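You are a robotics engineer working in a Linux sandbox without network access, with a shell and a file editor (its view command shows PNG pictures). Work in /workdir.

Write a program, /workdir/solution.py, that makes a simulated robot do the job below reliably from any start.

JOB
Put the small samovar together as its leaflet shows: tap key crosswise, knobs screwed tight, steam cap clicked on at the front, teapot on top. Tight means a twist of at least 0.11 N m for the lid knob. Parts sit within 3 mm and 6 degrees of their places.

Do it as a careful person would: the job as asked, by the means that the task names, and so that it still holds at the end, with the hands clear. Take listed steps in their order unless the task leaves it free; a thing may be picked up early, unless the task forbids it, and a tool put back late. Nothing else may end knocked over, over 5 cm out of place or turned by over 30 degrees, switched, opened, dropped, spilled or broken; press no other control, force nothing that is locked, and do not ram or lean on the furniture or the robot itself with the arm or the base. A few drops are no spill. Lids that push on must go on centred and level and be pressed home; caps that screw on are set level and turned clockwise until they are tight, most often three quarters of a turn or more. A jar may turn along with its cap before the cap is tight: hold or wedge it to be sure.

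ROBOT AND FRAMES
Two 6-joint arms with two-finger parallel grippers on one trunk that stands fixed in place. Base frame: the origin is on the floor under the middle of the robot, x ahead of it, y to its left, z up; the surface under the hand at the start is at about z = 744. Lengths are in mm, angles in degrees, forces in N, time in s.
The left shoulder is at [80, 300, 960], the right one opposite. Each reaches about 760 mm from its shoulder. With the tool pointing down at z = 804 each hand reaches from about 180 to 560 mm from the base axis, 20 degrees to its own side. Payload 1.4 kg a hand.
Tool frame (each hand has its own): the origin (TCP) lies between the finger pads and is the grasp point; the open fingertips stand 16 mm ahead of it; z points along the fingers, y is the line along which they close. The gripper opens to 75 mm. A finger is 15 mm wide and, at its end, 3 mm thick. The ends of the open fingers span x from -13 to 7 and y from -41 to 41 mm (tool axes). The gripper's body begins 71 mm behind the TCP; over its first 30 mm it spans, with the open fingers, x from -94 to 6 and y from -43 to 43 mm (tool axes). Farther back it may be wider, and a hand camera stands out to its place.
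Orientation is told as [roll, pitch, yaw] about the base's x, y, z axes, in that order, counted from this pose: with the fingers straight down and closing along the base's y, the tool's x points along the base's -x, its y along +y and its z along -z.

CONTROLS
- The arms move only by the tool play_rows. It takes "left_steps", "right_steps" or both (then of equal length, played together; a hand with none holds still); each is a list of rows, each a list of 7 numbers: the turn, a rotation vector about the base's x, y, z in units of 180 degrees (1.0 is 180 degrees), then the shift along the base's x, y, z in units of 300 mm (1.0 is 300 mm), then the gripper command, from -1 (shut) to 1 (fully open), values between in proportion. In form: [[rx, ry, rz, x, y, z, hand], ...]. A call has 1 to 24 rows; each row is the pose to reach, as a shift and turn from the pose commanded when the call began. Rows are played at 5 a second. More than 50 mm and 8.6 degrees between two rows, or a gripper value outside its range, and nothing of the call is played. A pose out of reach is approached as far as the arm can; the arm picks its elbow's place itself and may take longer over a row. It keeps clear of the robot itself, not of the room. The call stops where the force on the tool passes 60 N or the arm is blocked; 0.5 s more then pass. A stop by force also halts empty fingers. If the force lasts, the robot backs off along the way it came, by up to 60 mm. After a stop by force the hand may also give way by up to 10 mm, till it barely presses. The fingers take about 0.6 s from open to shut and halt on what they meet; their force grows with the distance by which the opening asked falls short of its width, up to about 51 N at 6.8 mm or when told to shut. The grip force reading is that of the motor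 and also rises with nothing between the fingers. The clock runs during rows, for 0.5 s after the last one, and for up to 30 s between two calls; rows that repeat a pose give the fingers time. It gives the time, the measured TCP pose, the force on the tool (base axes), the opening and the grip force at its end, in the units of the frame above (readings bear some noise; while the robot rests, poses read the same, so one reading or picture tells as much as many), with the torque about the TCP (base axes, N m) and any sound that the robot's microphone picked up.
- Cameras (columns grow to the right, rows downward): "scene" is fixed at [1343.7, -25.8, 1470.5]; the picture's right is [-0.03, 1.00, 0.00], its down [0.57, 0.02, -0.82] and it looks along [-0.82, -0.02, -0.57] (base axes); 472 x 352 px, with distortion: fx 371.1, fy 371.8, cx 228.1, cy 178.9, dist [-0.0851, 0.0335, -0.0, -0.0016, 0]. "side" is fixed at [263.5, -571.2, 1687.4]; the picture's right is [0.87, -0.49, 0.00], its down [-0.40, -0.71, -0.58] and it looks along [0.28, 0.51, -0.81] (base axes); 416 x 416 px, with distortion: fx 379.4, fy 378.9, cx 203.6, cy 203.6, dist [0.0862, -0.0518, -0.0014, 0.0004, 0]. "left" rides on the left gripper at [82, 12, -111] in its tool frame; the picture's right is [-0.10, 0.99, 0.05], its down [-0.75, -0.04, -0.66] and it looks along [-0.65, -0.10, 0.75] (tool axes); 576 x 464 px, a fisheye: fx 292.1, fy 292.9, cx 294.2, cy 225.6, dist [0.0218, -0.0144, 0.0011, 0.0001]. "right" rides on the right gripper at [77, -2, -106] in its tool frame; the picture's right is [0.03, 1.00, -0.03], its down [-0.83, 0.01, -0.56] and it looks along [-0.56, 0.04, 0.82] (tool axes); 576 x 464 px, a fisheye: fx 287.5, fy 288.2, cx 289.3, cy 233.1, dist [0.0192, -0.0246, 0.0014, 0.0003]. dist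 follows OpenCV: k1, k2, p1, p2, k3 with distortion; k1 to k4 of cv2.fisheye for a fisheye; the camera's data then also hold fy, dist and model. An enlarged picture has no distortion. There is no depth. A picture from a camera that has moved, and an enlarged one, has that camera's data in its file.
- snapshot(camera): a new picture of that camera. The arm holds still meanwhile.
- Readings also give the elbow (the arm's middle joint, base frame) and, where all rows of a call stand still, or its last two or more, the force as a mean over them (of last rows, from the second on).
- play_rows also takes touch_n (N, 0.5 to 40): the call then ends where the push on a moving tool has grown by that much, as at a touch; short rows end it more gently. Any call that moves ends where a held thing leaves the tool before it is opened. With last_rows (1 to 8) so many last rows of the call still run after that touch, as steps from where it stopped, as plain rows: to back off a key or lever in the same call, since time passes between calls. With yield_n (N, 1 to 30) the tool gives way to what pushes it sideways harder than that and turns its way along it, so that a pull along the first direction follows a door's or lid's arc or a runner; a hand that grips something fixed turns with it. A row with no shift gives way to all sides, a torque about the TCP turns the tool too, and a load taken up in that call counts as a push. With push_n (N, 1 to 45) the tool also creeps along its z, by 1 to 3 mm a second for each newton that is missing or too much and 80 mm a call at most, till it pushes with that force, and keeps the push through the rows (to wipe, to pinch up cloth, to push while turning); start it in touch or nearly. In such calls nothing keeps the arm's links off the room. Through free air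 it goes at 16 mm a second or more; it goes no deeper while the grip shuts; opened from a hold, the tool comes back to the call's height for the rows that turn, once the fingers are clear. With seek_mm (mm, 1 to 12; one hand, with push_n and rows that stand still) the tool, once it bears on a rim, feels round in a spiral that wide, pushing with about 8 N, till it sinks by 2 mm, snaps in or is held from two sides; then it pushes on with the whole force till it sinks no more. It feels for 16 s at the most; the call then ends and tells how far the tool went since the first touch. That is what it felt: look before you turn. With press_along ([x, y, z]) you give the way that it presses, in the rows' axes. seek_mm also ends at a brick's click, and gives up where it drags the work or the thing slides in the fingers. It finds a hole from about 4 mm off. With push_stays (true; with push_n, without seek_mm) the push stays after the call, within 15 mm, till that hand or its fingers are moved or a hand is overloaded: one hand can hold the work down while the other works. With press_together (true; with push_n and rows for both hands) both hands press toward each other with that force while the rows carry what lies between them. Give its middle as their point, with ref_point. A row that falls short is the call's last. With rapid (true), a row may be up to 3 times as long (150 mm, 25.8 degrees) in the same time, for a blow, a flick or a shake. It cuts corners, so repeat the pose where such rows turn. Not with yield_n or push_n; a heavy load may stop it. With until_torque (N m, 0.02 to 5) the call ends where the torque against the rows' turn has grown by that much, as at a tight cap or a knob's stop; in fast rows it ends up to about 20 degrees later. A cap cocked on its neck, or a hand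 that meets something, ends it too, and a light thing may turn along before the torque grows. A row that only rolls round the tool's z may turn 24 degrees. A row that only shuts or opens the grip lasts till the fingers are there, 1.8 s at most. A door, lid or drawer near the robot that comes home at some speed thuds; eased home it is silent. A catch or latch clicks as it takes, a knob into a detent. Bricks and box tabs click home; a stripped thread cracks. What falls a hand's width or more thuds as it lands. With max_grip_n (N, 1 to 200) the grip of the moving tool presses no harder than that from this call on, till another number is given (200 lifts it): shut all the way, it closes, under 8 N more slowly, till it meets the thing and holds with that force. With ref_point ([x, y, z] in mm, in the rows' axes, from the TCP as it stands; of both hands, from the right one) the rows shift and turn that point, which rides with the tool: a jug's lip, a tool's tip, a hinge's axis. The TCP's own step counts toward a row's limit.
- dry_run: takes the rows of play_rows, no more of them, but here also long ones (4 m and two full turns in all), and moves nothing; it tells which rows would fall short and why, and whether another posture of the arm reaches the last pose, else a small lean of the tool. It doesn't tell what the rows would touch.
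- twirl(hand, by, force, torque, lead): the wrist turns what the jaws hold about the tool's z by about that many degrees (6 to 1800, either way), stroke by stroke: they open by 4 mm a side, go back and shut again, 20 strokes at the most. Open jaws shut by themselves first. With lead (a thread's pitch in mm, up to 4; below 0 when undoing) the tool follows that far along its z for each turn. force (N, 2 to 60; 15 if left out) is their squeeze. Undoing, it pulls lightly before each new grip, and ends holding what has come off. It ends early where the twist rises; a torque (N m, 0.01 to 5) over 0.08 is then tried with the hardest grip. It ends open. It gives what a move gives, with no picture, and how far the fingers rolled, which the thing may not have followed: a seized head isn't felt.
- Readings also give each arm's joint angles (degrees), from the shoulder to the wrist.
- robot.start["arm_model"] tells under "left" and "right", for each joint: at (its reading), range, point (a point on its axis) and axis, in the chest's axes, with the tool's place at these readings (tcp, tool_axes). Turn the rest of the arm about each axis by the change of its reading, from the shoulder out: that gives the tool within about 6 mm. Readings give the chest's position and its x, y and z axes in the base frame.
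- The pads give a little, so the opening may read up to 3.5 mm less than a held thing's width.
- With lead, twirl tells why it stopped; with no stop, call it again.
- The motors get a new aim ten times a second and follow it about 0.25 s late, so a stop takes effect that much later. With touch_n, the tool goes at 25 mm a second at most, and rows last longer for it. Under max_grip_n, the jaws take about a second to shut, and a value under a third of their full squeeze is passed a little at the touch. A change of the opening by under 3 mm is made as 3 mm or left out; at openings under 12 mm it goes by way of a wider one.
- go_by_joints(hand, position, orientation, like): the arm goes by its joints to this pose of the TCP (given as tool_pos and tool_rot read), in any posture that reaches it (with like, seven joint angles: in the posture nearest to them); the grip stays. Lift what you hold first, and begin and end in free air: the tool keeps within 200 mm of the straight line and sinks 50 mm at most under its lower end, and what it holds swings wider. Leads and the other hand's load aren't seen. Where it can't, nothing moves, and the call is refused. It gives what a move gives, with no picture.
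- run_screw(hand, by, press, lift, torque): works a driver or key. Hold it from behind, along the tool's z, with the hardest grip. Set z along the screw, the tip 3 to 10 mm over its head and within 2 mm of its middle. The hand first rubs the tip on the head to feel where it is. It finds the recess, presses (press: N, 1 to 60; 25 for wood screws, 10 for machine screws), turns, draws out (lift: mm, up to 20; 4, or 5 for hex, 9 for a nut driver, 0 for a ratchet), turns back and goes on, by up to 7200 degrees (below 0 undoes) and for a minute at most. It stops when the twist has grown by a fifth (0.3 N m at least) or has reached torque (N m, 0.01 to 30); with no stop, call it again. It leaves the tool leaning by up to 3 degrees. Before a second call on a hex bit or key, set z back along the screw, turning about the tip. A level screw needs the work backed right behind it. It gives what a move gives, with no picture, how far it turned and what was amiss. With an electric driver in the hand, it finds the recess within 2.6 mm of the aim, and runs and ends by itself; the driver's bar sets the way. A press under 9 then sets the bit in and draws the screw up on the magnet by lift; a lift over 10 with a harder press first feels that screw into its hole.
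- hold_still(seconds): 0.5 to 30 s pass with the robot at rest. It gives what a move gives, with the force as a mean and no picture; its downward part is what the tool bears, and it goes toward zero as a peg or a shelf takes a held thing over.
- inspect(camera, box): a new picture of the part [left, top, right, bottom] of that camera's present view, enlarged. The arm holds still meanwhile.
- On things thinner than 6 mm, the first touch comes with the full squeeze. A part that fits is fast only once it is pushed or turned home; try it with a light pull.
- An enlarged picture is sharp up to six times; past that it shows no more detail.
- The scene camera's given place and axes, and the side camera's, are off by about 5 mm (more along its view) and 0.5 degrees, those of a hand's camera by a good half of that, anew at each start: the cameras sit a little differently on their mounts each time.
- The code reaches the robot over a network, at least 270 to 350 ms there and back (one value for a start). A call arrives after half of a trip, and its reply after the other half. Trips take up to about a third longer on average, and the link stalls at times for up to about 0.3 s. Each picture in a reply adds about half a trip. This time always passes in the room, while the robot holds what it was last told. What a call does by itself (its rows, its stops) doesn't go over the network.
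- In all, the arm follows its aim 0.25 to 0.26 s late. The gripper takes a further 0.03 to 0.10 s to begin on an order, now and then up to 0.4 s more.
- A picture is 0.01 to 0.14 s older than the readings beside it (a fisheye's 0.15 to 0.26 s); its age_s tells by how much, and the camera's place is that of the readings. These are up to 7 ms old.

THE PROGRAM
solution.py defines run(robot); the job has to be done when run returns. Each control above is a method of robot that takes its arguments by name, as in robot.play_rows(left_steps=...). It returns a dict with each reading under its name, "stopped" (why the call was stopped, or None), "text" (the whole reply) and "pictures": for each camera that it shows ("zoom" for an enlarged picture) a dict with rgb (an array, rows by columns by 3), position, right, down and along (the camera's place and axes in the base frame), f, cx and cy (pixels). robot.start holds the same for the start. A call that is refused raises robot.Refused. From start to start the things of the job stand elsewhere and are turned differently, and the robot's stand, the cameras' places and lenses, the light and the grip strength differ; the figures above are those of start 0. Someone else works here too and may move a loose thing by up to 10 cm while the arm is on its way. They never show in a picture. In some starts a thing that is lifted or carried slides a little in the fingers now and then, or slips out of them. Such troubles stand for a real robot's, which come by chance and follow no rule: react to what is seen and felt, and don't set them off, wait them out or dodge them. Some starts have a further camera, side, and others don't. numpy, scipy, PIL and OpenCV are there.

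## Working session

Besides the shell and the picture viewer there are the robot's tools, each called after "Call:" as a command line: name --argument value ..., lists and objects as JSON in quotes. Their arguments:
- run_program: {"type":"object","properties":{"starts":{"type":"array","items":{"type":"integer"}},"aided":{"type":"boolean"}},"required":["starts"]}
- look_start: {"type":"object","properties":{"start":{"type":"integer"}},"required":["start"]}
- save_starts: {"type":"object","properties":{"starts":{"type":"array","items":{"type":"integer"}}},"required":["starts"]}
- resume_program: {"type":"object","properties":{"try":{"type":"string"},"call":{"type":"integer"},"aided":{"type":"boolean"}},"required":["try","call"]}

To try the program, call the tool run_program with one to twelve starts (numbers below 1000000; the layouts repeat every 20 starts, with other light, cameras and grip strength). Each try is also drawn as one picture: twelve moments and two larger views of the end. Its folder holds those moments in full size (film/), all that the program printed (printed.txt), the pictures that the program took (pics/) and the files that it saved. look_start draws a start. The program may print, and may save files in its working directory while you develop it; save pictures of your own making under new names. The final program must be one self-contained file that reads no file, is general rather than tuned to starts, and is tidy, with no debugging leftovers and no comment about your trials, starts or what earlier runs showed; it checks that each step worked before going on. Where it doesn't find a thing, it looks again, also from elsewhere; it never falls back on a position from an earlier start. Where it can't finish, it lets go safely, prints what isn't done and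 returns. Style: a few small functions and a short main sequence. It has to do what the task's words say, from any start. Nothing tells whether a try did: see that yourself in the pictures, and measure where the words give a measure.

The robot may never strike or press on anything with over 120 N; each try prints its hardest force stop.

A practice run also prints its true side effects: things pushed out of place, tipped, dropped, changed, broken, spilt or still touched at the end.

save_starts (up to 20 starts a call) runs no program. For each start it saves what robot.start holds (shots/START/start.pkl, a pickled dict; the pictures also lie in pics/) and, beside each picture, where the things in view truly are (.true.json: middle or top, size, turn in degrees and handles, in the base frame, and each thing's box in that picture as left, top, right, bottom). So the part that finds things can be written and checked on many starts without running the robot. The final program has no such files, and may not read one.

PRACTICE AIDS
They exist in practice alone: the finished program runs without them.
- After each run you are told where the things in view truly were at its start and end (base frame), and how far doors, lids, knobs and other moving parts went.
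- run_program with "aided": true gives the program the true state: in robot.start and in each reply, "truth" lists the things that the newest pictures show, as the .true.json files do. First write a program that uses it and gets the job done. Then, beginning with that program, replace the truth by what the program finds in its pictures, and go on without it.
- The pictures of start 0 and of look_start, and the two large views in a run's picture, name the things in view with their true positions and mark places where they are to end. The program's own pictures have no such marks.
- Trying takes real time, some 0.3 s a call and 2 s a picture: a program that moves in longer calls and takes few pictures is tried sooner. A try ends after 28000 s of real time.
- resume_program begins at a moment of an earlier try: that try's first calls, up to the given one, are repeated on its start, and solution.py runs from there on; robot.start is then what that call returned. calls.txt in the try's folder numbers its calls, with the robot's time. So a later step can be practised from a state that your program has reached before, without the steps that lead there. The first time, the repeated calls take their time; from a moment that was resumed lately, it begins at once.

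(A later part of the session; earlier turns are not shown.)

```bash
cd /workdir && cat src/f_plan.py src/g_sight.py src/h_steps.py
```

```text
# ---------------------------------------------------------------- planning

LEANS = np.arange(-70, 101, 5)
PLAY = 14.0
TRUNK = Shape(box((-130, 150), (-420, 420), (880, 920)), rod((0, 0, 900), (0, 0, 1500), 45),
              *[rod((60, y, 900), (60, y, 1020), 55) for y in (-300, 300)])


@lru_cache(None)
def hand_balls(opening):
    """Rows of (x, y, z, radius) that cover the hand, with a margin that grows away from the fingertips."""
    balls = [(-44, 0, z, 35) for z in (-100, -133, -166)] + [(x, 5, -122, 12) for x in (0, 25, 50, 70)] + [(88, 5, -116, 21)]
    balls += [(x, y * max(27, opening / 2 + 5), -69, 19) for x in (-78, -44, -10) for y in (-1, -0.33, 0.33, 1)]
    for z, back, thick, count in [(14, -7, 3, 3), (8, -12, 4, 3), (0, -19, 5, 4), (-13, -30, 7, 4), (-28, -47, 12, 4),
                                  (-46, -80, 19, 5)]:
        balls += [(x, side * (opening + thick) / 2, z, thick / 2)
                  for x in np.linspace(back + thick / 2, 5.5 - thick / 2, count) for side in (-1, 1)]
    balls = np.array(balls, float)
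    balls[:, 3] += 0.03 * norm(balls[:, :3], axis=1)
    return balls


def distance_of(points, radii, obstacles):
    """For each row of balls: how far the nearest one is from the obstacles, up to 30 mm."""
    result = np.full(points.shape[:2], 30.0)
    for shape, T in obstacles:
        near = np.nonzero(norm(points - apply(T, shape.centre), axis=2) < shape.radius + 30 + radii)
        if len(near[0]):
            distance = shape.distance(apply(inv(T), points[near]), 75) - radii[near[1]]
            result[near] = np.minimum(result[near], distance)
    return result.min(1)


def clearance(bench, arm, poses, opening, obstacles, load=None):
    """For each tool pose: how far the arm and its load keep from the obstacles, and how far from the table."""
    balls = hand_balls(round(opening))
    if load:
        balls = np.vstack([balls, np.c_[apply(arm.hold, load.shape.balls[:, :3]), load.shape.balls[:, 3]]])
    points = balls[:, :3] @ poses[:, :3, :3].transpose(0, 2, 1) + poses[:, None, :3, 3]
    links = [[0.75, 0.25, 0], [0.5, 0.5, 0], [0.25, 0.75, 0], [0, 1, 0], [0, 0.5, 0.5]] @ posture(arm.base, poses)[1]
    points, radii = np.concatenate([points, links], 1), np.r_[balls[:, 3], np.full(5, 42.0)]
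    return np.c_[distance_of(points, radii, obstacles), (points[..., 2] - radii).min(1) - bench.level]


def route(bench, arm, goal):
    """A clear path from the tool to a goal, through poses drawn at random where the straight way is barred."""
    obstacles, rng = bench.obstacles(), bench.rng
    if arm.held is bench.key and not bench.lid.seated:
        obstacles.append((Shape(rod((0, 0, 100), (0, 0, 500), 50)), bench.body.pose))

    def apart(poses, T):
        cosine = ((poses[..., :3, :3] * T[:3, :3]).sum((-1, -2)) - 1) / 2
        return np.hypot(norm(poses[..., :3, 3] - T[:3, 3], axis=-1), 120 * np.arccos(np.clip(cosine, -1, 1)))

    def margins(poses):
        return np.c_[clearance(bench, arm, poses, arm.opening, obstacles, arm.held), posture(arm.base, poses)[0]]

    def free(poses):
        near_ends = [m - 1.5 + apart(poses, T)[:, None] * [0.12, 0.25, 0.02] for m, T in zip(at_ends, ends)]
        return (margins(poses) >= np.minimum(np.minimum(*near_ends), [18, 75, 4])).all(1)

    def drawn():
        T, spread = straight[int(np.clip(rng.uniform(-0.3, 1.3), 0, 0.999) * len(straight))], rng.uniform(15, 110)
        at = T[:3, 3] + spread * (rng.normal(size=3) + 0.7 * UP)
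        if rng.random() < 0.3:
            return aimed(heading(at - arm.base) + rng.normal(0, 25), rng.uniform(10, 70), at)
        return pose(T[:3, :3] @ rot([0, rng.normal(0, 0.2 * spread), 0]), at)

    ends = np.array([arm.pose, goal])
    at_ends, straight = margins(ends), glide(ends, arm.base)
    if free(straight).all():
        return straight
    for count in (150, 500):
        nodes = np.array([drawn() for _ in range(count)])
        nodes = np.concatenate([ends, nodes[free(nodes)]])
        to_go, queue, reached = apart(nodes, goal), [(0.0, 0.0, 0, [])], set()
        for _ in range(5 * count):
            while queue and queue[0][2] in reached:
                heapq.heappop(queue)
            if not queue:
                break
            _, length, k, before = heapq.heappop(queue)
            if before and not free(glide(nodes[[before[-1], k]], arm.base, 12, 5)).all():
                continue
            if k == 1:
                return glide(nodes[before + [k]], arm.base)
            reached.add(k)
            for i, step in enumerate(apart(nodes, nodes[k])):
                heapq.heappush(queue, (length + step + 1.3 * to_go[i], length + step, i, before + [k]))
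    raise Trouble("no clear way for the arm")


@lru_cache(None)
def grasps(thing):
    """The kinds of grasp, as rows of (width, lean, cost), and for each kind the tool's poses in the thing's frame."""
    kinds, poses = [], []
    for (height, width, turns), depth, lean in itertools.product(thing.grips, thing.pad_depths, LEANS):
        kinds.append((width, lean, ((lean - 25) / 40) ** 2 + (depth - thing.pad_depths[0]) / 3))
        poses.append([aimed(turn, lean, height * UP) @ shift(1.5, 0, -depth) for turn in turns])
    return np.array(kinds), np.array(poses)


def backed_off(T, width, distance):
    """Tool poses drawn back from a grasp: sideways where the thing leaves the fingers no play, else up and back."""
    way = UP - T[..., :3, 2] if width + PLAY / 2 < WIDE_OPEN else 0.5 * UP + unit(T[..., :3, 0] * [1, 1, 0])
    T = T.copy()
    T[..., :3, 3] += distance * unit(way)
    return T


def awkwardness(bench, arm, thing, T, tools, width, rise):
    """How awkward it is to come to a thing at pose T, or to raise it from there, with each of some tool poses."""
    stops = np.stack([tools, backed_off(tools, width, 22), backed_off(tools, width, 55), raised(tools, rise)], 1)
    room = posture(arm.base, stops)[0].min(1)
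    floor = min(apply(T, thing.shape.corners)[:, 2].min(), bench.level + BOARD_TOP) - bench.level
    opening, cost = min(width + PLAY, WIDE_OPEN), np.full(len(tools), np.inf)
    usable = np.flatnonzero(room > 2)
    usable = usable[clearance(bench, arm, tools[usable], opening, [])[:, 1] > floor - 1]
    if len(usable):
        others = bench.obstacles([thing])
        near = clearance(bench, arm, tools[usable], opening, others + [(thing.shape, T)]) - [0, floor - 2]
        usable, near = usable[near.min(1) > -4], near.min(1)[near.min(1) > -4]
        far = clearance(bench, arm, stops[usable, 1:].reshape(-1, 4, 4), opening, others)[:, 0].reshape(-1, 3)
        clear = np.minimum(near, (far - [1, 6, 1]).min(1))
        sideways = wrap(heading(tools[usable, :3, 1].T) - 90 - heading(T[:3, 3] - arm.base))
        cost[usable] = (np.maximum(20 - room[usable], 0) / 11) ** 2 + (np.maximum(5 - clear, 0) / 3) ** 2 + (sideways / 90) ** 2
    return cost


def grasp_costs(bench, thing, T, rise):
    """The awkwardness of each grasp of a thing at pose T, by arm, kind and turn."""
    kinds, poses = grasps(thing)
    costs = np.zeros((2, *poses.shape[:2]))
    for (k, arm), width in itertools.product(enumerate(bench.arms), set(kinds[:, 0])):
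        tools = T @ poses[kinds[:, 0] == width]
        cost = awkwardness(bench, arm, thing, T, tools.reshape(-1, 4, 4), width, rise)
        costs[k, kinds[:, 0] == width] = cost.reshape(tools.shape[:2])
    return costs


class Move:
    """One carrying of a thing: the arm, its grasp and the grasp's width, and the stopover it leads to, if any."""

    def __init__(self, bench, thing, taking, leaving, stopover=None):
        kinds, poses = grasps(thing)
        costs = taking + (leaving if thing.period == 360 else leaving.min(2, keepdims=True)) + kinds[:, 2:]
        arm, kind, turn = np.unravel_index(costs.argmin(), costs.shape)
        self.cost, self.arm, self.grasp, self.width = costs.min(), bench.arms[arm], poses[kind, turn], kinds[kind, 0]
        self.lean, self.stopover = kinds[kind, 1], stopover


def stopovers(bench, thing):
    """Poses in which a thing may be set down for a new grasp."""
    here, middle = thing.pose, thing.centre
    others = bench.obstacles([thing], with_boards=False)
    turned = [moved(here, np.r_[middle - apply(pose(rot(turn * UP), middle), [0, 0, 0]), 0, 0, turn]) for turn in range(30, 360, 30)]
    poses = [shift(*(middle - apply(T, thing.shape.centre))) @ T for T in turned if thing.period or here[2, 2] < 0.9]
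    if here[2, 2] < 0.9 and thing is not bench.key:
        poses += [pose(at=place) for place in bench.free_places(thing)]
    balls = thing.shape.balls
    poses = [T for T in poses if distance_of(apply(T, balls[:, :3])[None], balls[:, 3], others)[0] > 3]
    if thing is bench.key:
        poses += [thing.goal @ spin(turn) for turn in (-90, -60, -30, 30, 60)]
    return poses


def plan(bench, thing):
    """The next move of a part: to its seat, or to a stopover if no one grasp suits both ends."""
    taking, seating = grasp_costs(bench, thing, thing.pose, 30), grasp_costs(bench, thing, thing.goal, thing.depth + 25)
    best = Move(bench, thing, taking, seating)
    if best.cost > 7:
        for T in stopovers(bench, thing):
            between = grasp_costs(bench, thing, T, 30)
            move = Move(bench, thing, taking, between, T)
            move.cost += Move(bench, thing, between, seating).cost + 3
            best = min(best, move, key=lambda m: m.cost)
    if best.cost > 40:
        raise Trouble("no grasp is in reach")
    return best


# ---------------------------------------------------------------- finding things

FAIR, GOOD = 0.25, 0.42


def in_sight(picture, points):
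    """The pixels of some points, and which of the points the picture shows."""
    pixels = picture.project(points)
    seen = ((pixels > 0) & (pixels < picture.size - 1)).all(1)
    for shape, place in picture.blockers:
        seen[seen] = ~shape.hides(apply(inv(place), points[seen]), apply(inv(place), picture.pose[:3, 3]))
    return np.round(pixels).astype(int), seen


def tinted(picture, thing, pixels):
    return TINTS[thing.tint](*picture.rgb[pixels[:, 1], pixels[:, 0]].T.astype(float))


def likeness(picture, thing, T):
    """From 0 to 1: how much of a thing would be in sight at this pose, and how far the picture has its colour there."""
    if any(norm(apply(T, thing.shape.centre) - place) < 15 for place in thing.not_at):
        return 0.0
    pixels, seen = in_sight(picture, apply(T, thing.shape.core.skin))
    return min(tinted(picture, thing, pixels[seen]).sum() / len(seen) / 0.7, 1.0)


def resting_spread(T, height=0.8):
    """How far the pose of a thing that rests on the table may be from one that was guessed."""
    return [30, 30, height, 1.5, 1.5, 30] if T[2, 2] > 0.99 else [30, 30, max(height, 2.5), 10, 10, 20]


def search(bench, picture, thing, middle, reach, height=0.8):
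    """The best fit of a thing that rests, in any of its ways, within reach of a point of the table."""
    picture, shape = bench.blocked(picture, thing), thing.shape
    cell = max(0.14 * norm(picture.pose[:3, 3] - middle), shape.radius)
    count = int(np.ceil(2 * reach / cell))
    steps = (np.arange(count) - (count - 1) / 2) * 2 * reach / count
    places = [np.r_[middle[:2] + [x, y], bench.level + BOARD_TOP * bool(thing.grips)] for x in steps for y in steps]
    best = Fit(np.eye(4))
    for tilt in thing.tilts:
        period = 360 if tilt else 0 if shape.marks else thing.period
        guesses = [thing.resting(tilt, turn, place) for place in places for turn in np.arange(0, period or 1, 15)]
        starts = []
        for T, _ in candidates(picture, shape.core, guesses, 1.2 * reach / count, level=True)[:200]:
            if len(starts) < 8 and likeness(picture, thing, T) > 0.5:
                starts.append(2 * [bench.grounded(thing, T, picture.pose[:3, 3])])
        fit = locate([picture], shape, starts, lambda T: resting_spread(T, height), 180,
                     lambda f: f.match * likeness(picture, thing, f.pose))
        fit.match *= likeness(picture, thing, fit.pose)
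        best = max(best, fit, key=lambda f: f.match)
    return best


def view_of(bench, camera, point, radius):
    """An enlarged picture from a fixed camera."""
    lens = bench.fixed[camera]
    picture = enlarge(bench.robot, camera, lens, apply(inv(lens.pose), point), radius)
    picture.blockers = [(TRUNK, np.eye(4))]
    return picture


def find_samovar(bench):
    """Finds the samovar, and with it the table's height."""
    fits, middle = [], np.array([460.0, -50.0, bench.level + 60])
    for camera in bench.fixed:
        rough = search(bench, view_of(bench, camera, middle, 360), bench.body, middle, 270, 12)
        if rough.match > 0.1:
            place = apply(rough.pose, BODY.core.centre)
            fits.append(search(bench, view_of(bench, camera, place, 150), bench.body, place, 50, 12))
    best = max(fits, key=lambda f: f.match, default=Fit(np.eye(4)))
    if best.match < FAIR:
        raise Trouble("the samovar is not to be seen")
    bench.body.pose, bench.level = upright(best.pose, BODY), best.pose[2, 3]


def find_board(bench, board, side):
    """Finds the blue board on one side of the samovar by its colour, then by its edges."""
    middle = np.r_[bench.body.pose[:2, 3] + [0, 300 * side], bench.level + BOARD_TOP]
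    steps = np.arange(-260, 261, 4.0)
    grid = middle + np.array([(x, y, 0) for y in steps for x in steps])
    votes, pictures = np.zeros(len(grid), np.float32), []
    for camera in bench.fixed:
        pictures.append(bench.blocked(view_of(bench, camera, middle, 300), board))
        pixels, seen = in_sight(pictures[-1], grid)
        votes[seen] += tinted(pictures[-1], board, pixels[seen]) - 0.25
    found = []
    for turn in range(-180, 0, 3):
        inside = (abs(apply(spin(-turn), grid - middle)[:, :2]) < [102, 135]).all(1)
        scores = cv2.filter2D(votes.reshape(len(steps), -1), -1, np.float32(inside).reshape(len(steps), -1),
                              borderType=cv2.BORDER_CONSTANT)
        found.append((scores.max(), turn, scores.argmax()))
    _, turn, k = max(found)
    T = pose(rot(turn * UP), grid[k] - BOARD_TOP * UP)
    board.pose = refine(pictures[:1], board.shape, T, T, [5, 5, 0.5, 0.2, 0.2, 2], (3, 2, 1.5, 1)).pose


def upright(T, shape):
    """A pose stood upright about the shape's middle."""
    middle = apply(T, shape.centre)
    return shift(*middle) @ pose(swing(T[:3, 2], UP)) @ shift(*-middle) @ T


def see(bench, arm, thing, reach=8.0, turns=0, detail=None):
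    """Looks at a standing thing with a hand's camera, and puts the hand's pose right by it.

    reach and turns tell how far it may be from where it is thought to be; detail is a ball to enlarge as well.
    """
    shape, standing = thing.shape, thing.pose[2, 2] > 0.98
    pictures = [bench.blocked(arm.look(thing.centre, 0.9 * shape.radius + reach), thing)]
    twists = (0,) if standing or not turns else (0, -14, 14, 166, 180, 194)
    guesses = [shift(*thing.centre) @ spin(twist) @ shift(*-thing.centre) @ thing.pose for twist in twists]
    spread = np.r_[np.full(3, reach), 3, 3, 5] if standing else np.r_[np.full(3, reach), 3 + np.full(3, min(turns, 7))]
    fit = fit_near(pictures[0], shape, guesses, reach, spread, turns * standing)
    if fit.match < FAIR:
        return fit
    if detail:
        pictures.append(bench.blocked(arm.look(apply(fit.pose @ inv(thing.pose), detail[0]), detail[1]), thing))
        fit = refine(pictures, shape, fit.pose, fit.pose, spread, (3, 2, 1.5, 1.0), 400)
    if standing:
        before = arm.pose
        doubt = np.linalg.inv(fit.information + np.diag(1 / spread ** 2))[3:5, 3:5]
        arm.learn_level(fit.pose[:3, 2], 6 * doubt + 0.15 * np.eye(2))
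        for picture in pictures:
            picture.move(arm.pose @ inv(before))
        T = arm.pose @ inv(before) @ fit.pose
        fit = refine(pictures, shape, T, upright(T, shape), [reach, reach, reach, 0.3, 0.3, 5], (1.5, 1.0), 400)
    step = thing.centre - apply(fit.pose, shape.centre)
    if norm(arm.offset + step) > 40:
        step[:2] = 0
    arm.offset = arm.offset + step
    bench.update(thing, shift(*step) @ fit.pose)
    return fit


def see_held(bench, arm, reach=3.0):
    """Looks at the thing in a hand and notes how it sits between the fingers."""
    thing, tool = arm.held, arm.pose
    picture = bench.blocked(arm.look(apply(tool @ arm.hold, thing.shape.centre), 0.9 * thing.shape.radius + reach + 4), thing)
    axes = np.kron(np.eye(2), tool[:3, :3])
    spread = axes @ np.diag([reach, 1.5, reach, 2, 4 + reach / 2, 2]) ** 2 @ axes.T
    pivots = (0, -10, 10) if reach > 5 else (0,)
    fit = fit_near(picture, thing.shape, [tool @ pose(rot([0, a, 0])) @ arm.hold for a in pivots], reach, spread)
    if fit.match > FAIR:
        arm.hold = inv(arm.pose) @ fit.pose
    return fit


def find(bench, thing, first=()):
    """Finds a loose part with the fixed cameras: on its board, else anywhere near the samovar."""
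    best, base = Fit(np.eye(4)), bench.body.pose[:3, 3]
    places = [*first, thing.home.pose[:3, 3]]
    for place, camera in itertools.product(places, bench.fixed):
        if (camera, *place) not in bench.views:
            bench.views[(camera, *place)] = view_of(bench, camera, place, 200)
        best = max(best, search(bench, bench.views[(camera, *place)], thing, place, 175), key=lambda f: f.match)
        if best.match > GOOD:
            break
    thing.pose, thing.sure = best.pose if best.match > FAIR else None, best.match > GOOD
    return best


def survey(bench):
    """Finds everything on the table, the large things first."""
    find_samovar(bench)
    for board, side in zip(bench.boards, (1, -1)):
        find_board(bench, board, side)
    for thing in sorted(bench.parts, key=lambda t: -t.shape.radius):
        find(bench, thing)


# ---------------------------------------------------------------- handling

def parking(arm):
    return aimed(65 * arm.side, 25, [230, 630 * arm.side, 1060])


def make_way(arm):
    """Takes an arm from its starting pose up and out of the cameras' view."""
    up = aimed(heading(arm.pose[:3, 3] - arm.base), 25, [*arm.pose[:2, 3], 1060])
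    arm.follow(glide([arm.pose, up, aimed(30 * arm.side, 25, [370, 480 * arm.side, 1060]), parking(arm)], arm.base), 45)


def travel(bench, arm, goal):
    """Takes a hand to a goal by a clear way."""
    stop = arm.follow(route(bench, arm, goal), 40)
    if stop:
        raise Trouble(f"the {arm.hand} arm was stopped on its way ({stop})")


def park(bench, arm):
    if norm(gap(arm.pose, parking(arm))[:3]) > 60:
        travel(bench, arm, parking(arm))


def get_bearings(bench, arm):
    """Learns an arm's errors from a look at the samovar, before it goes near anything."""
    base = bench.body.pose[:3, 3]
    for turn in (25, -20):
        bearing = heading(base - arm.base) + turn
        travel(bench, arm, aimed(bearing, 35, base + rot(bearing * UP) @ [-120, 0, 290]))
        if arm.finger_match < 0.33:
            arm.find_fingers()
        if see(bench, arm, bench.body, 45, 180).match > FAIR:
            arm.knows_errors = True


def pick(bench, thing):
    """Takes a part up for its next move, and gives that move."""
    move = plan(bench, thing)
    for reach in (35, 20, 20):
        arm = move.arm
        park(bench, bench.arms[arm is bench.arms[0]])
        if not arm.knows_errors:
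            get_bearings(bench, arm)
        arm.set_grip(move.width + PLAY)
        vantage = backed_off(thing.pose @ move.grasp, move.width, 55)
        travel(bench, arm, raised(vantage, 15))
        if see(bench, arm, thing, reach, 180).match < FAIR:
            raise Trouble("it is not where it was")
        move = plan(bench, thing)
        change = gap(vantage, backed_off(thing.pose @ move.grasp, move.width, 55))
        if move.arm is arm and norm(change[3:]) < 25 and abs(move.width + PLAY - arm.grip) < 12:
            break
    arm.set_grip(move.width + PLAY)
    travel(bench, arm, backed_off(thing.pose @ move.grasp, move.width, 24))
    if see(bench, arm, thing).match < FAIR:
        raise Trouble("it is not to be seen from close by")
    arm.settle(backed_off(thing.pose @ move.grasp, move.width, 20), 3, 6)
    if not arm.settle(thing.pose @ move.grasp, 1.2):
        raise Trouble("the fingers have met something")
    hold = inv(arm.pose) @ thing.pose
    arm.set_grip(0, max_grip_n=thing.squeeze)
    if abs(arm.opening + 1.5 - move.width) > 3.5:
        raise Trouble("the fingers have missed it")
    arm.held, arm.hold = thing, hold
    arm.move(raised(arm.pose, 30))
    see_held(bench, arm, 6)
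    return move


def placing(bench, arm, goal, width, rise, sweep=0):
    """The pose, of all that look like a goal, in which the held thing is easiest to set down and to turn on by sweep."""
    thing = arm.held
    goals = np.array([goal @ spin(turn) for turn in range(0, 360, thing.period or 5)])
    costs = np.minimum(awkwardness(bench, arm, thing, goal, goals @ inv(arm.hold), width, rise), 100)
    ahead = np.maximum.accumulate([np.roll(costs, k) for k in range(sweep // 5 + 1)])
    return goals[(costs + ahead.mean(0)).argmin()]


def release(bench, arm, width):
    """Lets go of the held thing and draws the hand back."""
    thing = arm.held
    thing.pose, arm.held = arm.pose @ arm.hold, None
    arm.set_grip(width + PLAY)
    arm.move(backed_off(arm.pose, width, 30))


def set_down(bench, move):
    """Sets the held thing down at its stopover."""
    arm = move.arm
    goal = placing(bench, arm, move.stopover, move.width, 30)
    travel(bench, arm, raised(goal, 25) @ inv(arm.hold))
    see_held(bench, arm, 6)
    arm.lower(goal @ inv(arm.hold), 4)
    arm.ease()
    release(bench, arm, move.width)


def line_up(bench, move):
    """Brings the held part just over its seat. Gives its turn against the seat."""
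    arm, thing = move.arm, move.arm.held
    turn = inv(thing.goal) @ placing(bench, arm, thing.goal, move.width, thing.depth + 25, 90 * (thing in bench.knobs))

    def over(height):
        return raised(thing.goal @ turn, thing.depth + height) @ inv(arm.hold)

    travel(bench, arm, over(30))
    for reach, height in ((25, 9), (5, 9), (5, 9), (5, 9)):
        seen = see_held(bench, arm, min(reach, 8)), see(bench, arm, thing.parent, reach, 10, (thing.goal[:3, 3] + thing.depth * UP, 35))
        if min(fit.match for fit in seen) < FAIR:
            raise Trouble("it is not to be seen over its seat")
        if reach == 5 and norm(gap(arm.pose, over(height))[:2]) < 2.5:
            break
        arm.settle(over(height), 1.5, 3)
    return turn


def fit_part(bench, thing):
    """Takes a part to its seat."""
    for _ in range(4):
        move = pick(bench, thing)
        if move.stopover is None:
            break
        set_down(bench, move)
    arm, turn = move.arm, line_up(bench, move)
    arm.lower(thing.goal @ turn @ inv(arm.hold), thing.depth)
    arm.ease()
    see_held(bench, arm)
    see(bench, arm, thing.parent)
    return move
```

```bash
cd /workdir && cat dev/rig.py dev/r1.py dev/r2.py dev/ed.py dev/models.py; cat dev/params.json | tr -d ' \n'; echo; cat tools/build.sh tools/fits.py; ls runs
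```

```text
# ================================================================ development rig
import os, pickle, time, traceback
from proxy import Proxy
np.set_printoptions(precision=1, suppress=True, linewidth=200)
cv2.setNumThreads(1)
TN={'samovar':'small samovar','lid board':'samovar lid board','lid':'small samovar lid','crown':'samovar crown','teapot':'spotted teapot','teapot lid':'spotted teapot lid','lid knob 1':'lid knob','lid knob 2':'lid knob'}
class Rig: pass
RIG=Rig(); RIG.last=None; RIG.depth=0
def log(*a):
    with open('trace.txt','a') as f: print('%3d'%RIG.robot.n,'  '*RIG.depth,*a,file=f)
def fmt(v): return '['+' '.join('%.1f'%x for x in v)+']'
def true_of(thing,T):
    L=[t for t in (RIG.robot.truth or []) if t['name']==TN.get(thing.name,thing.name)]
    c=apply(T,thing.shape.centre)
    return min(L,key=lambda t:norm(t['centre']-c)) if L else None
def err(thing,T):
    t=true_of(thing,T)
    if t is None: return ''
    return 'err%s yaw%.0f tilt%.0f/%.0f'%(fmt(apply(T,thing.shape.centre)-t['centre']),wrap(heading(T[:,0])-t['yaw'],thing.period) if thing.period else 0,angle_between(T[:3,2],UP),t['tilt'])
def wrapped(name,after):
    f=globals()[name]
    def g(*a,**k):
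        RIG.depth+=1
        try: r=f(*a,**k)
        finally: RIG.depth-=1
        after(r,*a,**k); return r
    globals()[name]=g
def save_fit(tag,name,fit):
    if RIG.last is None: return
    pics,shape,T=RIG.last; os.makedirs('fits',exist_ok=True)
    im=np.hstack([cv2.resize(M.draw(p,[(shape,T)],size=480),(480,480)) for p in pics]).copy()
    cv2.putText(im,'%d %s %s %.2f'%(RIG.robot.n,tag,name,fit.match),(4,16),0,.55,(255,255,0),2)
    cv2.imwrite('fits/%03d_%s_%s.jpg'%(RIG.robot.n,tag,name.replace(' ','')),im[...,::-1])
def _refine(r,pics,shape,*a,**k): RIG.last=([copy.copy(p) for p in pics],shape,r.pose)
wrapped('refine',_refine)
def _see(r,bench,arm,thing,*a,**k):
    log('see',arm.hand[0],thing.name,'%.2f/%d'%(r.match,r.points),'off',fmt(arm.offset),'slack',fmt(arm.slack),err(thing,thing.pose)); save_fit('see',thing.name,r)
    RIG.robot.note(dict(call='see',n=RIG.robot.n,thing=thing.name,hand=arm.hand,match=r.match,rel=inv(RIG.last[0][0].pose)@RIG.last[2],tool=arm.pose,read=arm.read,mount=arm.mount,pose=thing.pose))
wrapped('see',_see)
def _held(r,bench,arm,*a,**k):
    t=arm.held; T=arm.pose@arm.hold; h=arm.hold
    log('held',t.name,'%.2f/%d'%(r.match,r.points),'hold',fmt(apply(h,t.shape.centre)),'axis',fmt(100*h[:3,2]),'to goal',fmt(np.r_[apply(inv(t.goal),T[:3,3]),rotvec(swing(UP,T[:3,2]))[:2],wrap(heading(T[:,0])-heading(t.goal[:,0]),t.period) if t.period else 0])); save_fit('held',t.name,r)
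    RIG.robot.note(dict(call='held',n=RIG.robot.n,thing=t.name,hand=arm.hand,match=r.match,rel=inv(RIG.last[0][0].pose)@RIG.last[2],tool=arm.pose,read=arm.read,mount=arm.mount,pose=T))
wrapped('see_held',_held)
wrapped('find',lambda r,b,t,*a,**k:log('find',t.name,'%.2f'%r.match,err(t,r.pose)))
wrapped('find_samovar',lambda r,b:log('samovar',err(b.body,b.body.pose),'level %.1f'%b.level))
wrapped('find_board',lambda r,b,t,s:log(t.name,err(t,t.pose)))
wrapped('plan',lambda m,b,t:log('plan',t.name,m.arm.hand,'lean',m.lean,'w',m.width,'cost %.1f'%m.cost,'stopover'*(m.stopover is not None)))
_play=Arm.play
def play(s,steps,**o):
    r=_play(s,steps,**o); R=s.reply; h=s.hand
    extra=[l for l in R['text'].split('\n') if l and not l.startswith(('time_s','left','right','chest'))]
    if RIG.quiet and not extra: return r
    log('play',h[0],len(steps),fmt(steps[-1]),o or '','g%.0f'%s.grip,'-> open %.1f'%s.opening,'F',fmt(R[h+'_force']),'Mz %.2f'%R[h+'_moment'][2],*extra); return r
Arm.play=play
RIG.quiet=0
def quiet(name):
    f=getattr(Arm,name)
    def g(s,T,*a,**k):
        RIG.quiet+=1; n=RIG.robot.n
        try: r=f(s,T,*a,**k)
        finally: RIG.quiet-=1
        log(name,s.hand[0],'x%d'%(RIG.robot.n-n),'left',fmt(gap(s.pose,T)),'F',fmt(s.reply[s.hand+'_force']),'' if r is True else r if r is False else '%.1f'%r); return r
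    setattr(Arm,name,g)
quiet('settle'); quiet('lower')
ARM_KEYS='offset slack doubt mount told_mount hold grip knows_errors finger_match'.split()
def checkpoint(b,tag,**extra):
    d=dict(n=RIG.robot.n,level=b.level,start=RIG.start,things={t.name:{k:getattr(t,k) for k in('pose','seated','sure')} for t in(b.body,*b.boards,*b.parts)},
           arms=[{**{k:getattr(a,k) for k in ARM_KEYS},'held':a.held and a.held.name} for a in b.arms],extra=extra)
    pickle.dump(d,open('cp_%03d.pkl'%RIG.robot.n,'wb')); log('=== checkpoint',tag)
def begin(robot,resume=None):
    RIG.robot=robot=Proxy(robot); RIG.start={'pictures':robot.start['pictures']} if not resume else None
    if not resume: return Bench(robot),None
    d=pickle.load(open(resume,'rb')); RIG.start=d['start']; robot.n=d['n']
    now=robot.hold_still(seconds=0.5); robot.start={**now,**d['start']}
    Arm.find_fingers=lambda s:None
    b=Bench(robot); b.level=d['level']; N={t.name:t for t in(b.body,*b.boards,*b.parts)}
    for n,v in d['things'].items(): N[n].__dict__.update(v)
    for a,v in zip(b.arms,d['arms']): a.__dict__.update(v); a.held=N.get(v['held'])
    return b,d['extra']
def truths(*names):
    return ' | '.join('%s %s y%.0f t%.0f'%(t['name'][-4:],fmt(t['centre']),t['yaw'],t['tilt']) for n in names for t in RIG.robot.truth if t['name']==n and t['centre'][2]>820)
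def run(robot):
    b,_=begin(robot)
    for a in b.arms: make_way(a)
    survey(b); checkpoint(b,'survey')
    for t in (b.key,b.lid,b.knobs[0]):
        try: m=fit_part(b,t)
        except Trouble as e: print(t.name,e); return
        checkpoint(b,t.name+' held',hand=m.arm.hand)
        if t is b.knobs[0]: break
        release(b,m.arm,m.width); t.seated=True
        checkpoint(b,t.name)
def run(robot):
    b,x=begin(robot,'/workdir/runs/013_start14/cp_147.pkl'); a=b.arms[HANDS.index(x['hand'])]; k=a.held; a.grip=33
    T0=a.pose; c=(T0@a.hold)[:3,3]; a.look(c,90); RIG.quiet=1
    about=lambda t,T:shift(*c)@spin(t)@shift(*-c)@T
    a.set_grip(0,max_grip_n=200)
    for s in range(34):
        for _ in range(8):
            if a.reply['right_force'][2]>(12 if s<16 else 20): break
            a.nudge(np.r_[0,0,-3,0,0,0.])
        a.nudge(gap(a.pose,about(-8 if s<3 else -4,a.pose))); R=a.reply
        T={t['name']:t for t in RIG.robot.truth if t['centre'][2]>820}; y=[int(T[n]['yaw']) for n in('lid knob','small samovar lid','small samovar')]
        log('%.0f'%gap(T0,a.pose)[5],'Mz',R['right_moment'][2],fmt(R['right_force']),'rel',wrap(y[0]-y[1]),y[1:],T['lid knob']['tilt'],T['small samovar']['tilt'])
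        if s==19:
            a.nudge(np.r_[0,0,R['right_force'][2],0,0,0]); a.set_grip(33); a.follow(np.array([about(t,a.pose) for t in range(0,91,3)])); a.settle(T0); a.set_grip(0)
def sub(p,a,b):
    p='/workdir/'+p; s=open(p).read(); assert a in s,(p,a[:60]); open(p,'w').write(s.replace(a,b))
def between(p,a,b,new):
    p='/workdir/'+p; s=open(p).read(); i=s.index(a); j=s.index(b,i+1) if b else len(s); open(p,'w').write(s[:i]+new+s[j:])
import sys; sys.path.insert(0,'/workdir/dev')
from core import *
import json
P0=dict(
 knob=dict(r0=8.5,z1=12,r1=11.72,z2=16.5,z3=30.5,r2=7.2,z4=34.2,rb=4,z5=34.8,rh=3.1,rc=4.1),
 cap=dict(r=9.37,z1=14,r2=2,z2=18.75),
 key=dict(r0=3.8,z0=3.5,r1=5.7,z1=20,rc=9.3,z2=23.5,rn=4,t=3.1,zb=25.5,xa=14,za=37,xb=16.2,zc=42,xc=13.3,zd=52.5,ze=57.8,hx=7.3,hz=42.3,hz2=50,hr=3),
 lid=dict(R=70.3,z1=6,z2=8.5,zm=12.5,rg=33,zg=14.5,rc=23.5,zc=14.6,zt=32,ri=21.3,rb=19.9,sx=51.5,sr=2.9,sz=23.5,vy=48,vr=5.5,vz=21,vh=3),
 crown=dict(r0=26,z1=17,R=36,z2=28,zt=38,ra=32.5,rb=30.5,zb=36,zl=31.5,rl=27,rm=21.5,zm=17,ri=20,zi=15.5),
 pot=dict(zb=15,zc=25,zd=35,ze=44,r0=28,z0=7,ra=26,rb=34.5,rc=38.3,rd=37.5,re=32.5,zn=50,rn=23.4,zt=60,rr=21.2,ri=19,rs=38.3,zs=27,ss=6.3,
          hx1=28,hz1=48,hx2=45,hz2=51,hx3=56,hz3=44,hx4=57,hz4=28,hx5=49,hz5=19,hx6=34,hz6=18,hr=4,sx1=35,sz1=22,sx2=51,sz2=28,sx3=57,sz3=42,sx4=61,sz4=55,sr1=7.5,sr2=5.5,sr3=4.2,sr4=3),
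 potlid=dict(r0=18.3,z1=7,R=23.4,z2=9.3,zm=13.5,rk0=5,zk0=16,rk=7.5,zk1=23,zk2=26.5,rk3=4,zt=30),
 body=dict(zt=150,R=72.5,Ri=66,zr=143,Rw=71.5,rb3=70,rb2=63,rb1=47,zn1=43,rn=27,zn0=30,rf=46,zp=17,rc=19,zc=199,rct=17.5,rcd=16,hw=54,zp0=12,
           ty=100,tr=11.5,tz=85,tz1=57,tr1=9,tz0=52,thc=7,th=6,pz=71,pr=6.5,sy=127,sr=4.5,sz=48,hx=97.5,hz=138,hr=8,hl=28,zb1=135,zb2=103),
)
def knob(p): return Shape(Lathe([(0,11),(p.rh,11,0),(p.rh,1),(p.rc,0),(p.r0,0),(p.r0,p.z1,1),(p.r1,p.z2,0),(p.r1,p.z3),(p.r2,p.z4),(p.rb,p.z4,0),(p.rb,p.z5),(0,p.z5)]))
def cap(p): return Shape(Lathe([(0,0),(p.r,0),(p.r,p.z1),(p.r2,p.z2,0),(0,p.z2)]))
def key(p):
    side=[(p.xa,p.za),(p.xb,p.zc),(p.xc,p.zd)]
    poly=[(0,p.zb),(0,p.ze)]+side+[(-x,z) for x,z in side]
    return Shape(Lathe([(0,0),(p.r0,0),(p.r1,p.z0,0),(p.r1,p.z1),(p.rc,p.z1),(p.rc,p.z2),(p.rn,p.z2),(p.rn,p.zb+4,0),(0,p.zb+4)]),
                 Hull([(x,y,z) for x,z in poly for y in (-p.t,p.t)]))
def lid(p):
    return Shape(Lathe([(p.rb,p.zc-3,0),(62,5,0),(62,0,0),(65,0),(65,p.z1,0),(p.R,p.z1),(p.R,p.z2),(52,p.zm,0),(p.rg,p.zg,1),(p.rc,p.zc),(p.rc,p.zt),(p.ri,p.zt),(p.rb,p.zt-1.4)],sides=64),
      marks=[*[Lathe([(0,11),(p.sr,11,0),(p.sr,p.sz-1,0),(p.sr-1,p.sz),(0,p.sz)],(s*p.sx,0,0),sides=20) for s in(-1,1)],
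      Lathe([(0,12),(p.vr,12,0),(p.vr,p.vz-1.2),(p.vr-1.2,p.vz,0),(p.vh,p.vz,1),(0,p.vz)],(0,-p.vy,0),sides=24)])
def crown(p): return Shape(Lathe([(p.ri,0),(p.r0,0),(p.r0,p.z1),(p.R,p.z2),(p.R,p.zt),(p.ra,p.zt),(p.rb,p.zb),(p.rb,p.zl,0),(p.rl,p.zl),(p.rm,p.zm),(p.ri,p.zi,1)],sides=48))
def pot(p):
    spots=[]
    for k in range(10):
        a=np.radians(36*k); d=np.array([np.cos(a),np.sin(a),0]); spots.append(Lathe([(0,-1),(p.ss,-1,0),(p.ss,0),(0,0)],d*p.rs+p.zs*UP,d,16))
    return Shape(Lathe([(0,0),(p.r0,0),(p.r0,p.z0),(p.ra,p.z0+.3,0),(p.rb,p.zb,0),(p.rc,p.zc,0),(p.rd,p.zd,0),(p.re,p.ze,0),(p.rn,p.zn,1),(p.rn,p.zt),(p.rr,p.zt,1),(p.ri,p.zt-1,1),(p.ri,48,0),(0,48)],sides=48),marks=[*spots,
      *tube([(getattr(p,f'hx{i}'),0,getattr(p,f'hz{i}'),p.hr) for i in range(1,7)]),*tube([(-getattr(p,f'sx{i}'),0,getattr(p,f'sz{i}'),getattr(p,f'sr{i}')) for i in range(1,5)])])
def potlid(p): return Shape(Lathe([(0,0),(p.r0,0),(p.r0,p.z1),(p.R,p.z1),(p.R,p.z2),(14,p.zm,0),(p.rk0,p.zk0,1),(p.rk,p.zk1,1),(p.rk,p.zk2),(p.rk3,p.zt),(0,p.zt)]))
P0['body']=dict(zt=150,R=72.5,Ri=66,zr=143,Rw=70.5,rb3=69,zb3=88,rb2=62,zb2=66,rb1=46,zb1=50,zn1=43,rn=26,zn0=32,rf=46,zp=17,zf=19,rc=19,zc=199.2,rct=17.5,zct=197,rcd=16,hw=54,zp0=12,
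   ty=100,tr=11.4,tz=85,tz1=59,tr1=9,tz0=55,thc=7.2,th=6,thz=84,pz=73,pr=6,cr=7.1,cy=84,sy=128,sr=4.7,sz=51,dy=116.5,dr=5.8,hx=97.3,hz=138,hr=8.2,hl=28,ba=103,bb=134,Rb=72,bw=1.2,zi=84,fx=46,fr=10.5)
def body(p):
    band=lambda z:[(p.Rw,z-p.bw,0),(p.Rb,z,1),(p.Rw,z+p.bw,0)]
    bend=[(0,-p.dy-(p.sy-p.dy)*np.sin(a),p.pz-(p.sy-p.dy)*(1-np.cos(a)),p.sr) for a in np.radians([0,30,60,90])]
    return Shape(Lathe([(0,p.zp-1),(p.rf,p.zp-1,0),(p.rf,p.zf),(p.rn+4,p.zn0-5,0),(p.rn,p.zn0,1),(p.rn,p.zn1,1),(p.rb1,p.zb1,0),(p.rb2,p.zb2,0),(p.rb3,p.zb3,0),*band(p.ba),*band(p.bb),(p.Rw,p.zr,0),(p.R,p.zr,0),(p.R,p.zt),(p.Ri,p.zt),(p.Ri,p.zi+15,0),(50,p.zi,0),(0,p.zi)],sides=64),
      Lathe([(0,79),(p.rc,79,0),(p.rc,p.zct,0),(p.rct,p.zc),(p.rcd,p.zc,1),(0,p.zc)]),
      marks=[box((-p.hw,p.hw),(-p.hw,p.hw),(p.zp0,p.zp)),
      Lathe([(0,p.tz0),(p.tr1,p.tz0),(p.tr1,p.tz1,0),(p.tr,p.tz1),(p.tr,p.tz),(p.thc,p.tz),(p.th,p.thz),(p.th,62,0),(0,62)],(0,-p.ty,0)),
      rod((0,-58,p.pz),(0,-p.cy-1,p.pz),p.pr,ends=0),rod((0,-p.cy,p.pz),(0,-p.ty+8,p.pz),p.cr),rod((0,-p.ty-8,p.pz),(0,-p.dy,p.pz),p.dr),
      *tube(bend),Lathe([(0,p.sz),(p.sr,p.sz),(p.sr,bend[-1][2],0),(0,bend[-1][2])],(0,-p.sy,0),sides=24),
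      *[rod((s*p.hx,-p.hl,p.hz),(s*p.hx,p.hl,p.hz),p.hr) for s in(-1,1)]])
from types import SimpleNamespace as NS
def params():
    P={k:dict(v) for k,v in P0.items()}
    if os.path.exists('/workdir/dev/params.json'):
        for k,v in json.load(open('/workdir/dev/params.json')).items():
            if k in P: P[k].update({a:b for a,b in v.items() if a in P[k]})
    return P
def build(n,p): return globals()[n](NS(**p))
NAME=dict(knob='lid knob',cap='steam cap',key='tap key',lid='small samovar lid',crown='samovar crown',pot='spotted teapot',potlid='spotted teapot lid',body='small samovar')
def true_poses(n,t,shape):
    c=np.array(t['centre'],float)
    if t.get('tilt',0)<3:
        R=rot(t['yaw']*UP); off={'body':[0,-29.5,0],'pot':[-1.5,0,0]}.get(n,[0,0,0]); p=c-R@off; p[2]=t['foot_top_z'][0]
        return [pose(R,p)]
    o=[]
    for a in range(0,360,15):
        for r in ([0] if n!='key' else [0,90]):
            R=rot(a*UP)@rot([0,t['tilt'],0])@rot(r*UP); o.append(pose(R,c-R@shape.centre))
    return o
def draw(pic,items,crop=None,size=480):
    k=size/max(pic.rgb.shape[:2]); im=cv2.resize(pic.rgb,None,fx=k,fy=k,interpolation=cv2.INTER_AREA if k<1 else cv2.INTER_CUBIC)
    for shape,T in items:
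        P,W=outline(pic,shape,T,350)
        if not len(P): continue
        off,tr,_=pull(pic,T,P,W,1.0)
        for q,t in zip(pic.project(apply(T,P)),tr):
            cv2.circle(im,tuple(int(x) for x in np.round(((q+.5)*k-.5)*16)),14,(0,255,0) if t>.3 else (255,0,255),-1,cv2.LINE_AA,4)
    return im
P0['fingers']=dict(za=15.5,xa=4.5,ba=-5,ta=2.5, zb=-9,xb=6.6,bb=-29,tb=6,ib=1, xc=6.8,bc=-47,tc=12,ic=3, xd=7,td=20.5)
def fingers(p,opening=75):
    L=[(p.za,p.xa,p.ba,p.ta,0),(p.zb,p.xb,p.bb,p.tb,p.ib),(-28,p.xc,p.bc,p.tc,p.ic),(-52,p.xd,-88,p.td,8)]
    S=[]
    for s in(-1,1):
        for a,b in zip(L,L[1:]):
            S.append(Hull([(x,s*(opening/2+y),z) for z,x0,x1,t,i in(a,b) for x,y in((x0,0),(x0,t),(x1,t),(x1,i))]))
    sh=Shape(*S,bulk=[box((-94,7),(-opening/2-21,opening/2+21),(-66,-53))]); e=sh.edges
    keep=(abs(e[:,2]-e[:,5])>1)|(e[:,2]>p.za-.1)
    keep&=np.einsum('ij,ij->i',e[:,6:9],e[:,9:12])<.95
    sh.edges=e[keep]
    return sh
def build(n,p,*a): return globals()[n](NS(**p),*a)
def blockers(e):
    if e['cam'] not in HANDS: return []
    h=e['cam']; T=pose(Rotation.from_euler('xyz',e['st'][h+'_tool_rot'],degrees=True).as_matrix()@np.diag([-1.,1,-1]),e['st'][h+'_tool_pos'])
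    return [(build('fingers',params()['fingers'],e['st'][h+'_opening']),T)]

P0['board']=dict(X=105,Y=135,w=6,rx=51,ry=-89,R=16.4,rc=7.5,rb=6.3)
def board(p,ring=0):
    S=[box((-p.X,p.X),(-p.Y,p.Y),(0,9)),*[box((s*p.X,s*(p.X-p.w)),(-p.Y,p.Y),(8,12)) for s in(-1,1)]]
    if ring: S.append(Lathe([(p.rb,8,0),(p.R,8,0),(p.R,30),(p.rc,30),(p.rb,28.8)],(p.rx,p.ry,0),sides=32))
    return Shape(*S)
{"fingers":{"za":15.5,"xa":4.209,"ba":-7.432,"ta":2.923,"zb":-14.02,"xb":6.6,"bb":-31.652,"tb":6.361,"ib":0.499,"xc":6.8,"bc":-47.0,"tc":11.959,"ic":3.0,"xd":7.0,"td":21.642},"body":{"zt":151.477,"R":70.32,"Ri":63.624,"zr":147.0,"Rw":70.32,"rb3":70.358,"zb3":86.315,"rb2":62.776,"zb2":64.835,"rb1":45.103,"zb1":50.683,"zn1":43.0,"rn":27.029,"zn0":30.061,"rf":46.205,"zp":16.883,"zf":17.011,"rc":19.115,"zc":199.2,"rct":17.471,"zct":195.499,"rcd":15.621,"hw":53.74,"zp0":10.612,"ty":102.512,"tr":11.511,"tz":85.289,"tz1":61.106,"tr1":8.757,"tz0":55.482,"thc":7.206,"th":6.191,"thz":84.166,"pz":72.305,"pr":5.836,"cr":7.127,"cy":87.375,"sy":130.124,"sr":4.681,"sz":49.088,"dy":118.172,"dr":5.334,"hx":98.503,"hz":135.687,"hr":7.274,"hl":25.066,"ba":107.37,"bb":136.33,"Rb":71.92,"bw":1.2,"zi":84.0,"fx":46.0,"fr":10.5},"knob":{"r0":8.346,"z1":11.827,"r1":11.3,"z2":16.744,"z3":30.581,"r2":6.889,"z4":34.544,"rb":3.841,"z5":35.366,"rh":3.249,"rc":4.272},"cap":{"r":9.37,"z1":13.845,"r2":3.103,"z2":18.758},"key":{"r0":4.215,"z0":3.199,"r1":5.928,"z1":20.0,"rc":9.405,"z2":23.205,"rn":3.663,"t":3.024,"zb":23.953,"xa":14.891,"za":37.573,"xb":16.402,"zc":41.859,"xc":13.212,"zd":52.659,"ze":57.8,"hx":7.3,"hz":42.3,"hz2":50.0,"hr":3.0},"lid":{"R":70.3,"z1":6.0,"z2":8.971,"zm":12.5,"rg":33.493,"zg":14.048,"rc":24.437,"zc":13.912,"zt":30.878,"ri":21.438,"rb":19.897,"sx":52.223,"sr":2.409,"sz":22.663,"vy":47.769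,"vr":5.39,"vz":20.927,"vh":2.897},"crown":{"r0":24.652,"z1":15.937,"R":36.0,"z2":28.762,"zt":37.873,"ra":32.407,"rb":30.391,"zb":35.774,"zl":30.956,"rl":26.442,"rm":21.5,"zm":17.0,"ri":21.34,"zi":15.826},"pot":{"zb":16.332,"zc":25.123,"zd":35.157,"ze":41.624,"r0":27.495,"z0":7.637,"ra":26.481,"rb":35.581,"rc":39.072,"rd":36.748,"re":34.003,"zn":48.756,"rn":22.979,"zt":60.226,"rr":21.206,"ri":19.402,"rs":37.727,"zs":28.579,"ss":5.558,"hx1":28.685,"hz1":45.755,"hx2":45.564,"hz2":49.409,"hx3":57.308,"hz3":43.604,"hx4":57.345,"hz4":28.794,"hx5":47.855,"hz5":19.448,"hx6":33.421,"hz6":17.405,"hr":3.703,"sx1":34.422,"sz1":21.404,"sx2":50.69,"sz2":28.232,"sx3":54.851,"sz3":41.728,"sx4":58.556,"sz4":54.109,"sr1":7.156,"sr2":5.36,"sr3":4.239,"sr4":3.555},"potlid":{"r0":19.127,"z1":7.165,"R":23.4,"z2":9.193,"zm":13.5,"rk0":5.548,"zk0":15.772,"rk":7.393,"zk1":23.674,"zk2":27.039,"rk3":3.927,"zt":30.129}}
#!/bin/bash
# usage: build.sh [dev tail file]
cd /workdir
cat src/a_geometry.py src/b_dev.py src/c_vision.py src/d_arm.py $(ls src/[e-z]_*.py 2>/dev/null) "$@" > solution.py
python -c "import solution"
import sys,glob,cv2,numpy as np
sys.path.insert(0,'/workdir/dev')
from vis import tile
ims=[]; sc=.8; cols=4
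for a in sys.argv[1:]:
    if a[0]=='x': sc=float(a[1:]); cols=int(3.3/sc); continue
    run,ns=a.split(':')
    for n in ns.split(','):
        for f in sorted(glob.glob(f'/workdir/runs/{run.replace("_","_start")}/fits/{int(n):03d}_*')):
            im=cv2.imread(f)[...,::-1]; ims+=[im[:,k:k+480] for k in range(0,im.shape[1],480)]
tile(ims,'/tmp/o.jpg',min(cols,len(ims)),sc)
003_start5
004_start5
005_start0
006_start0
007_start1
007_start13
007_start7
010_start0
010_start1
010_start12
010_start14
010_start17
010_start18
010_start2
010_start3
010_start4
010_start6
010_start8
010_start9
011_start7
012_start7
013_start14
013_start7
014_start14
015_start14
016_start14
017_start14
```

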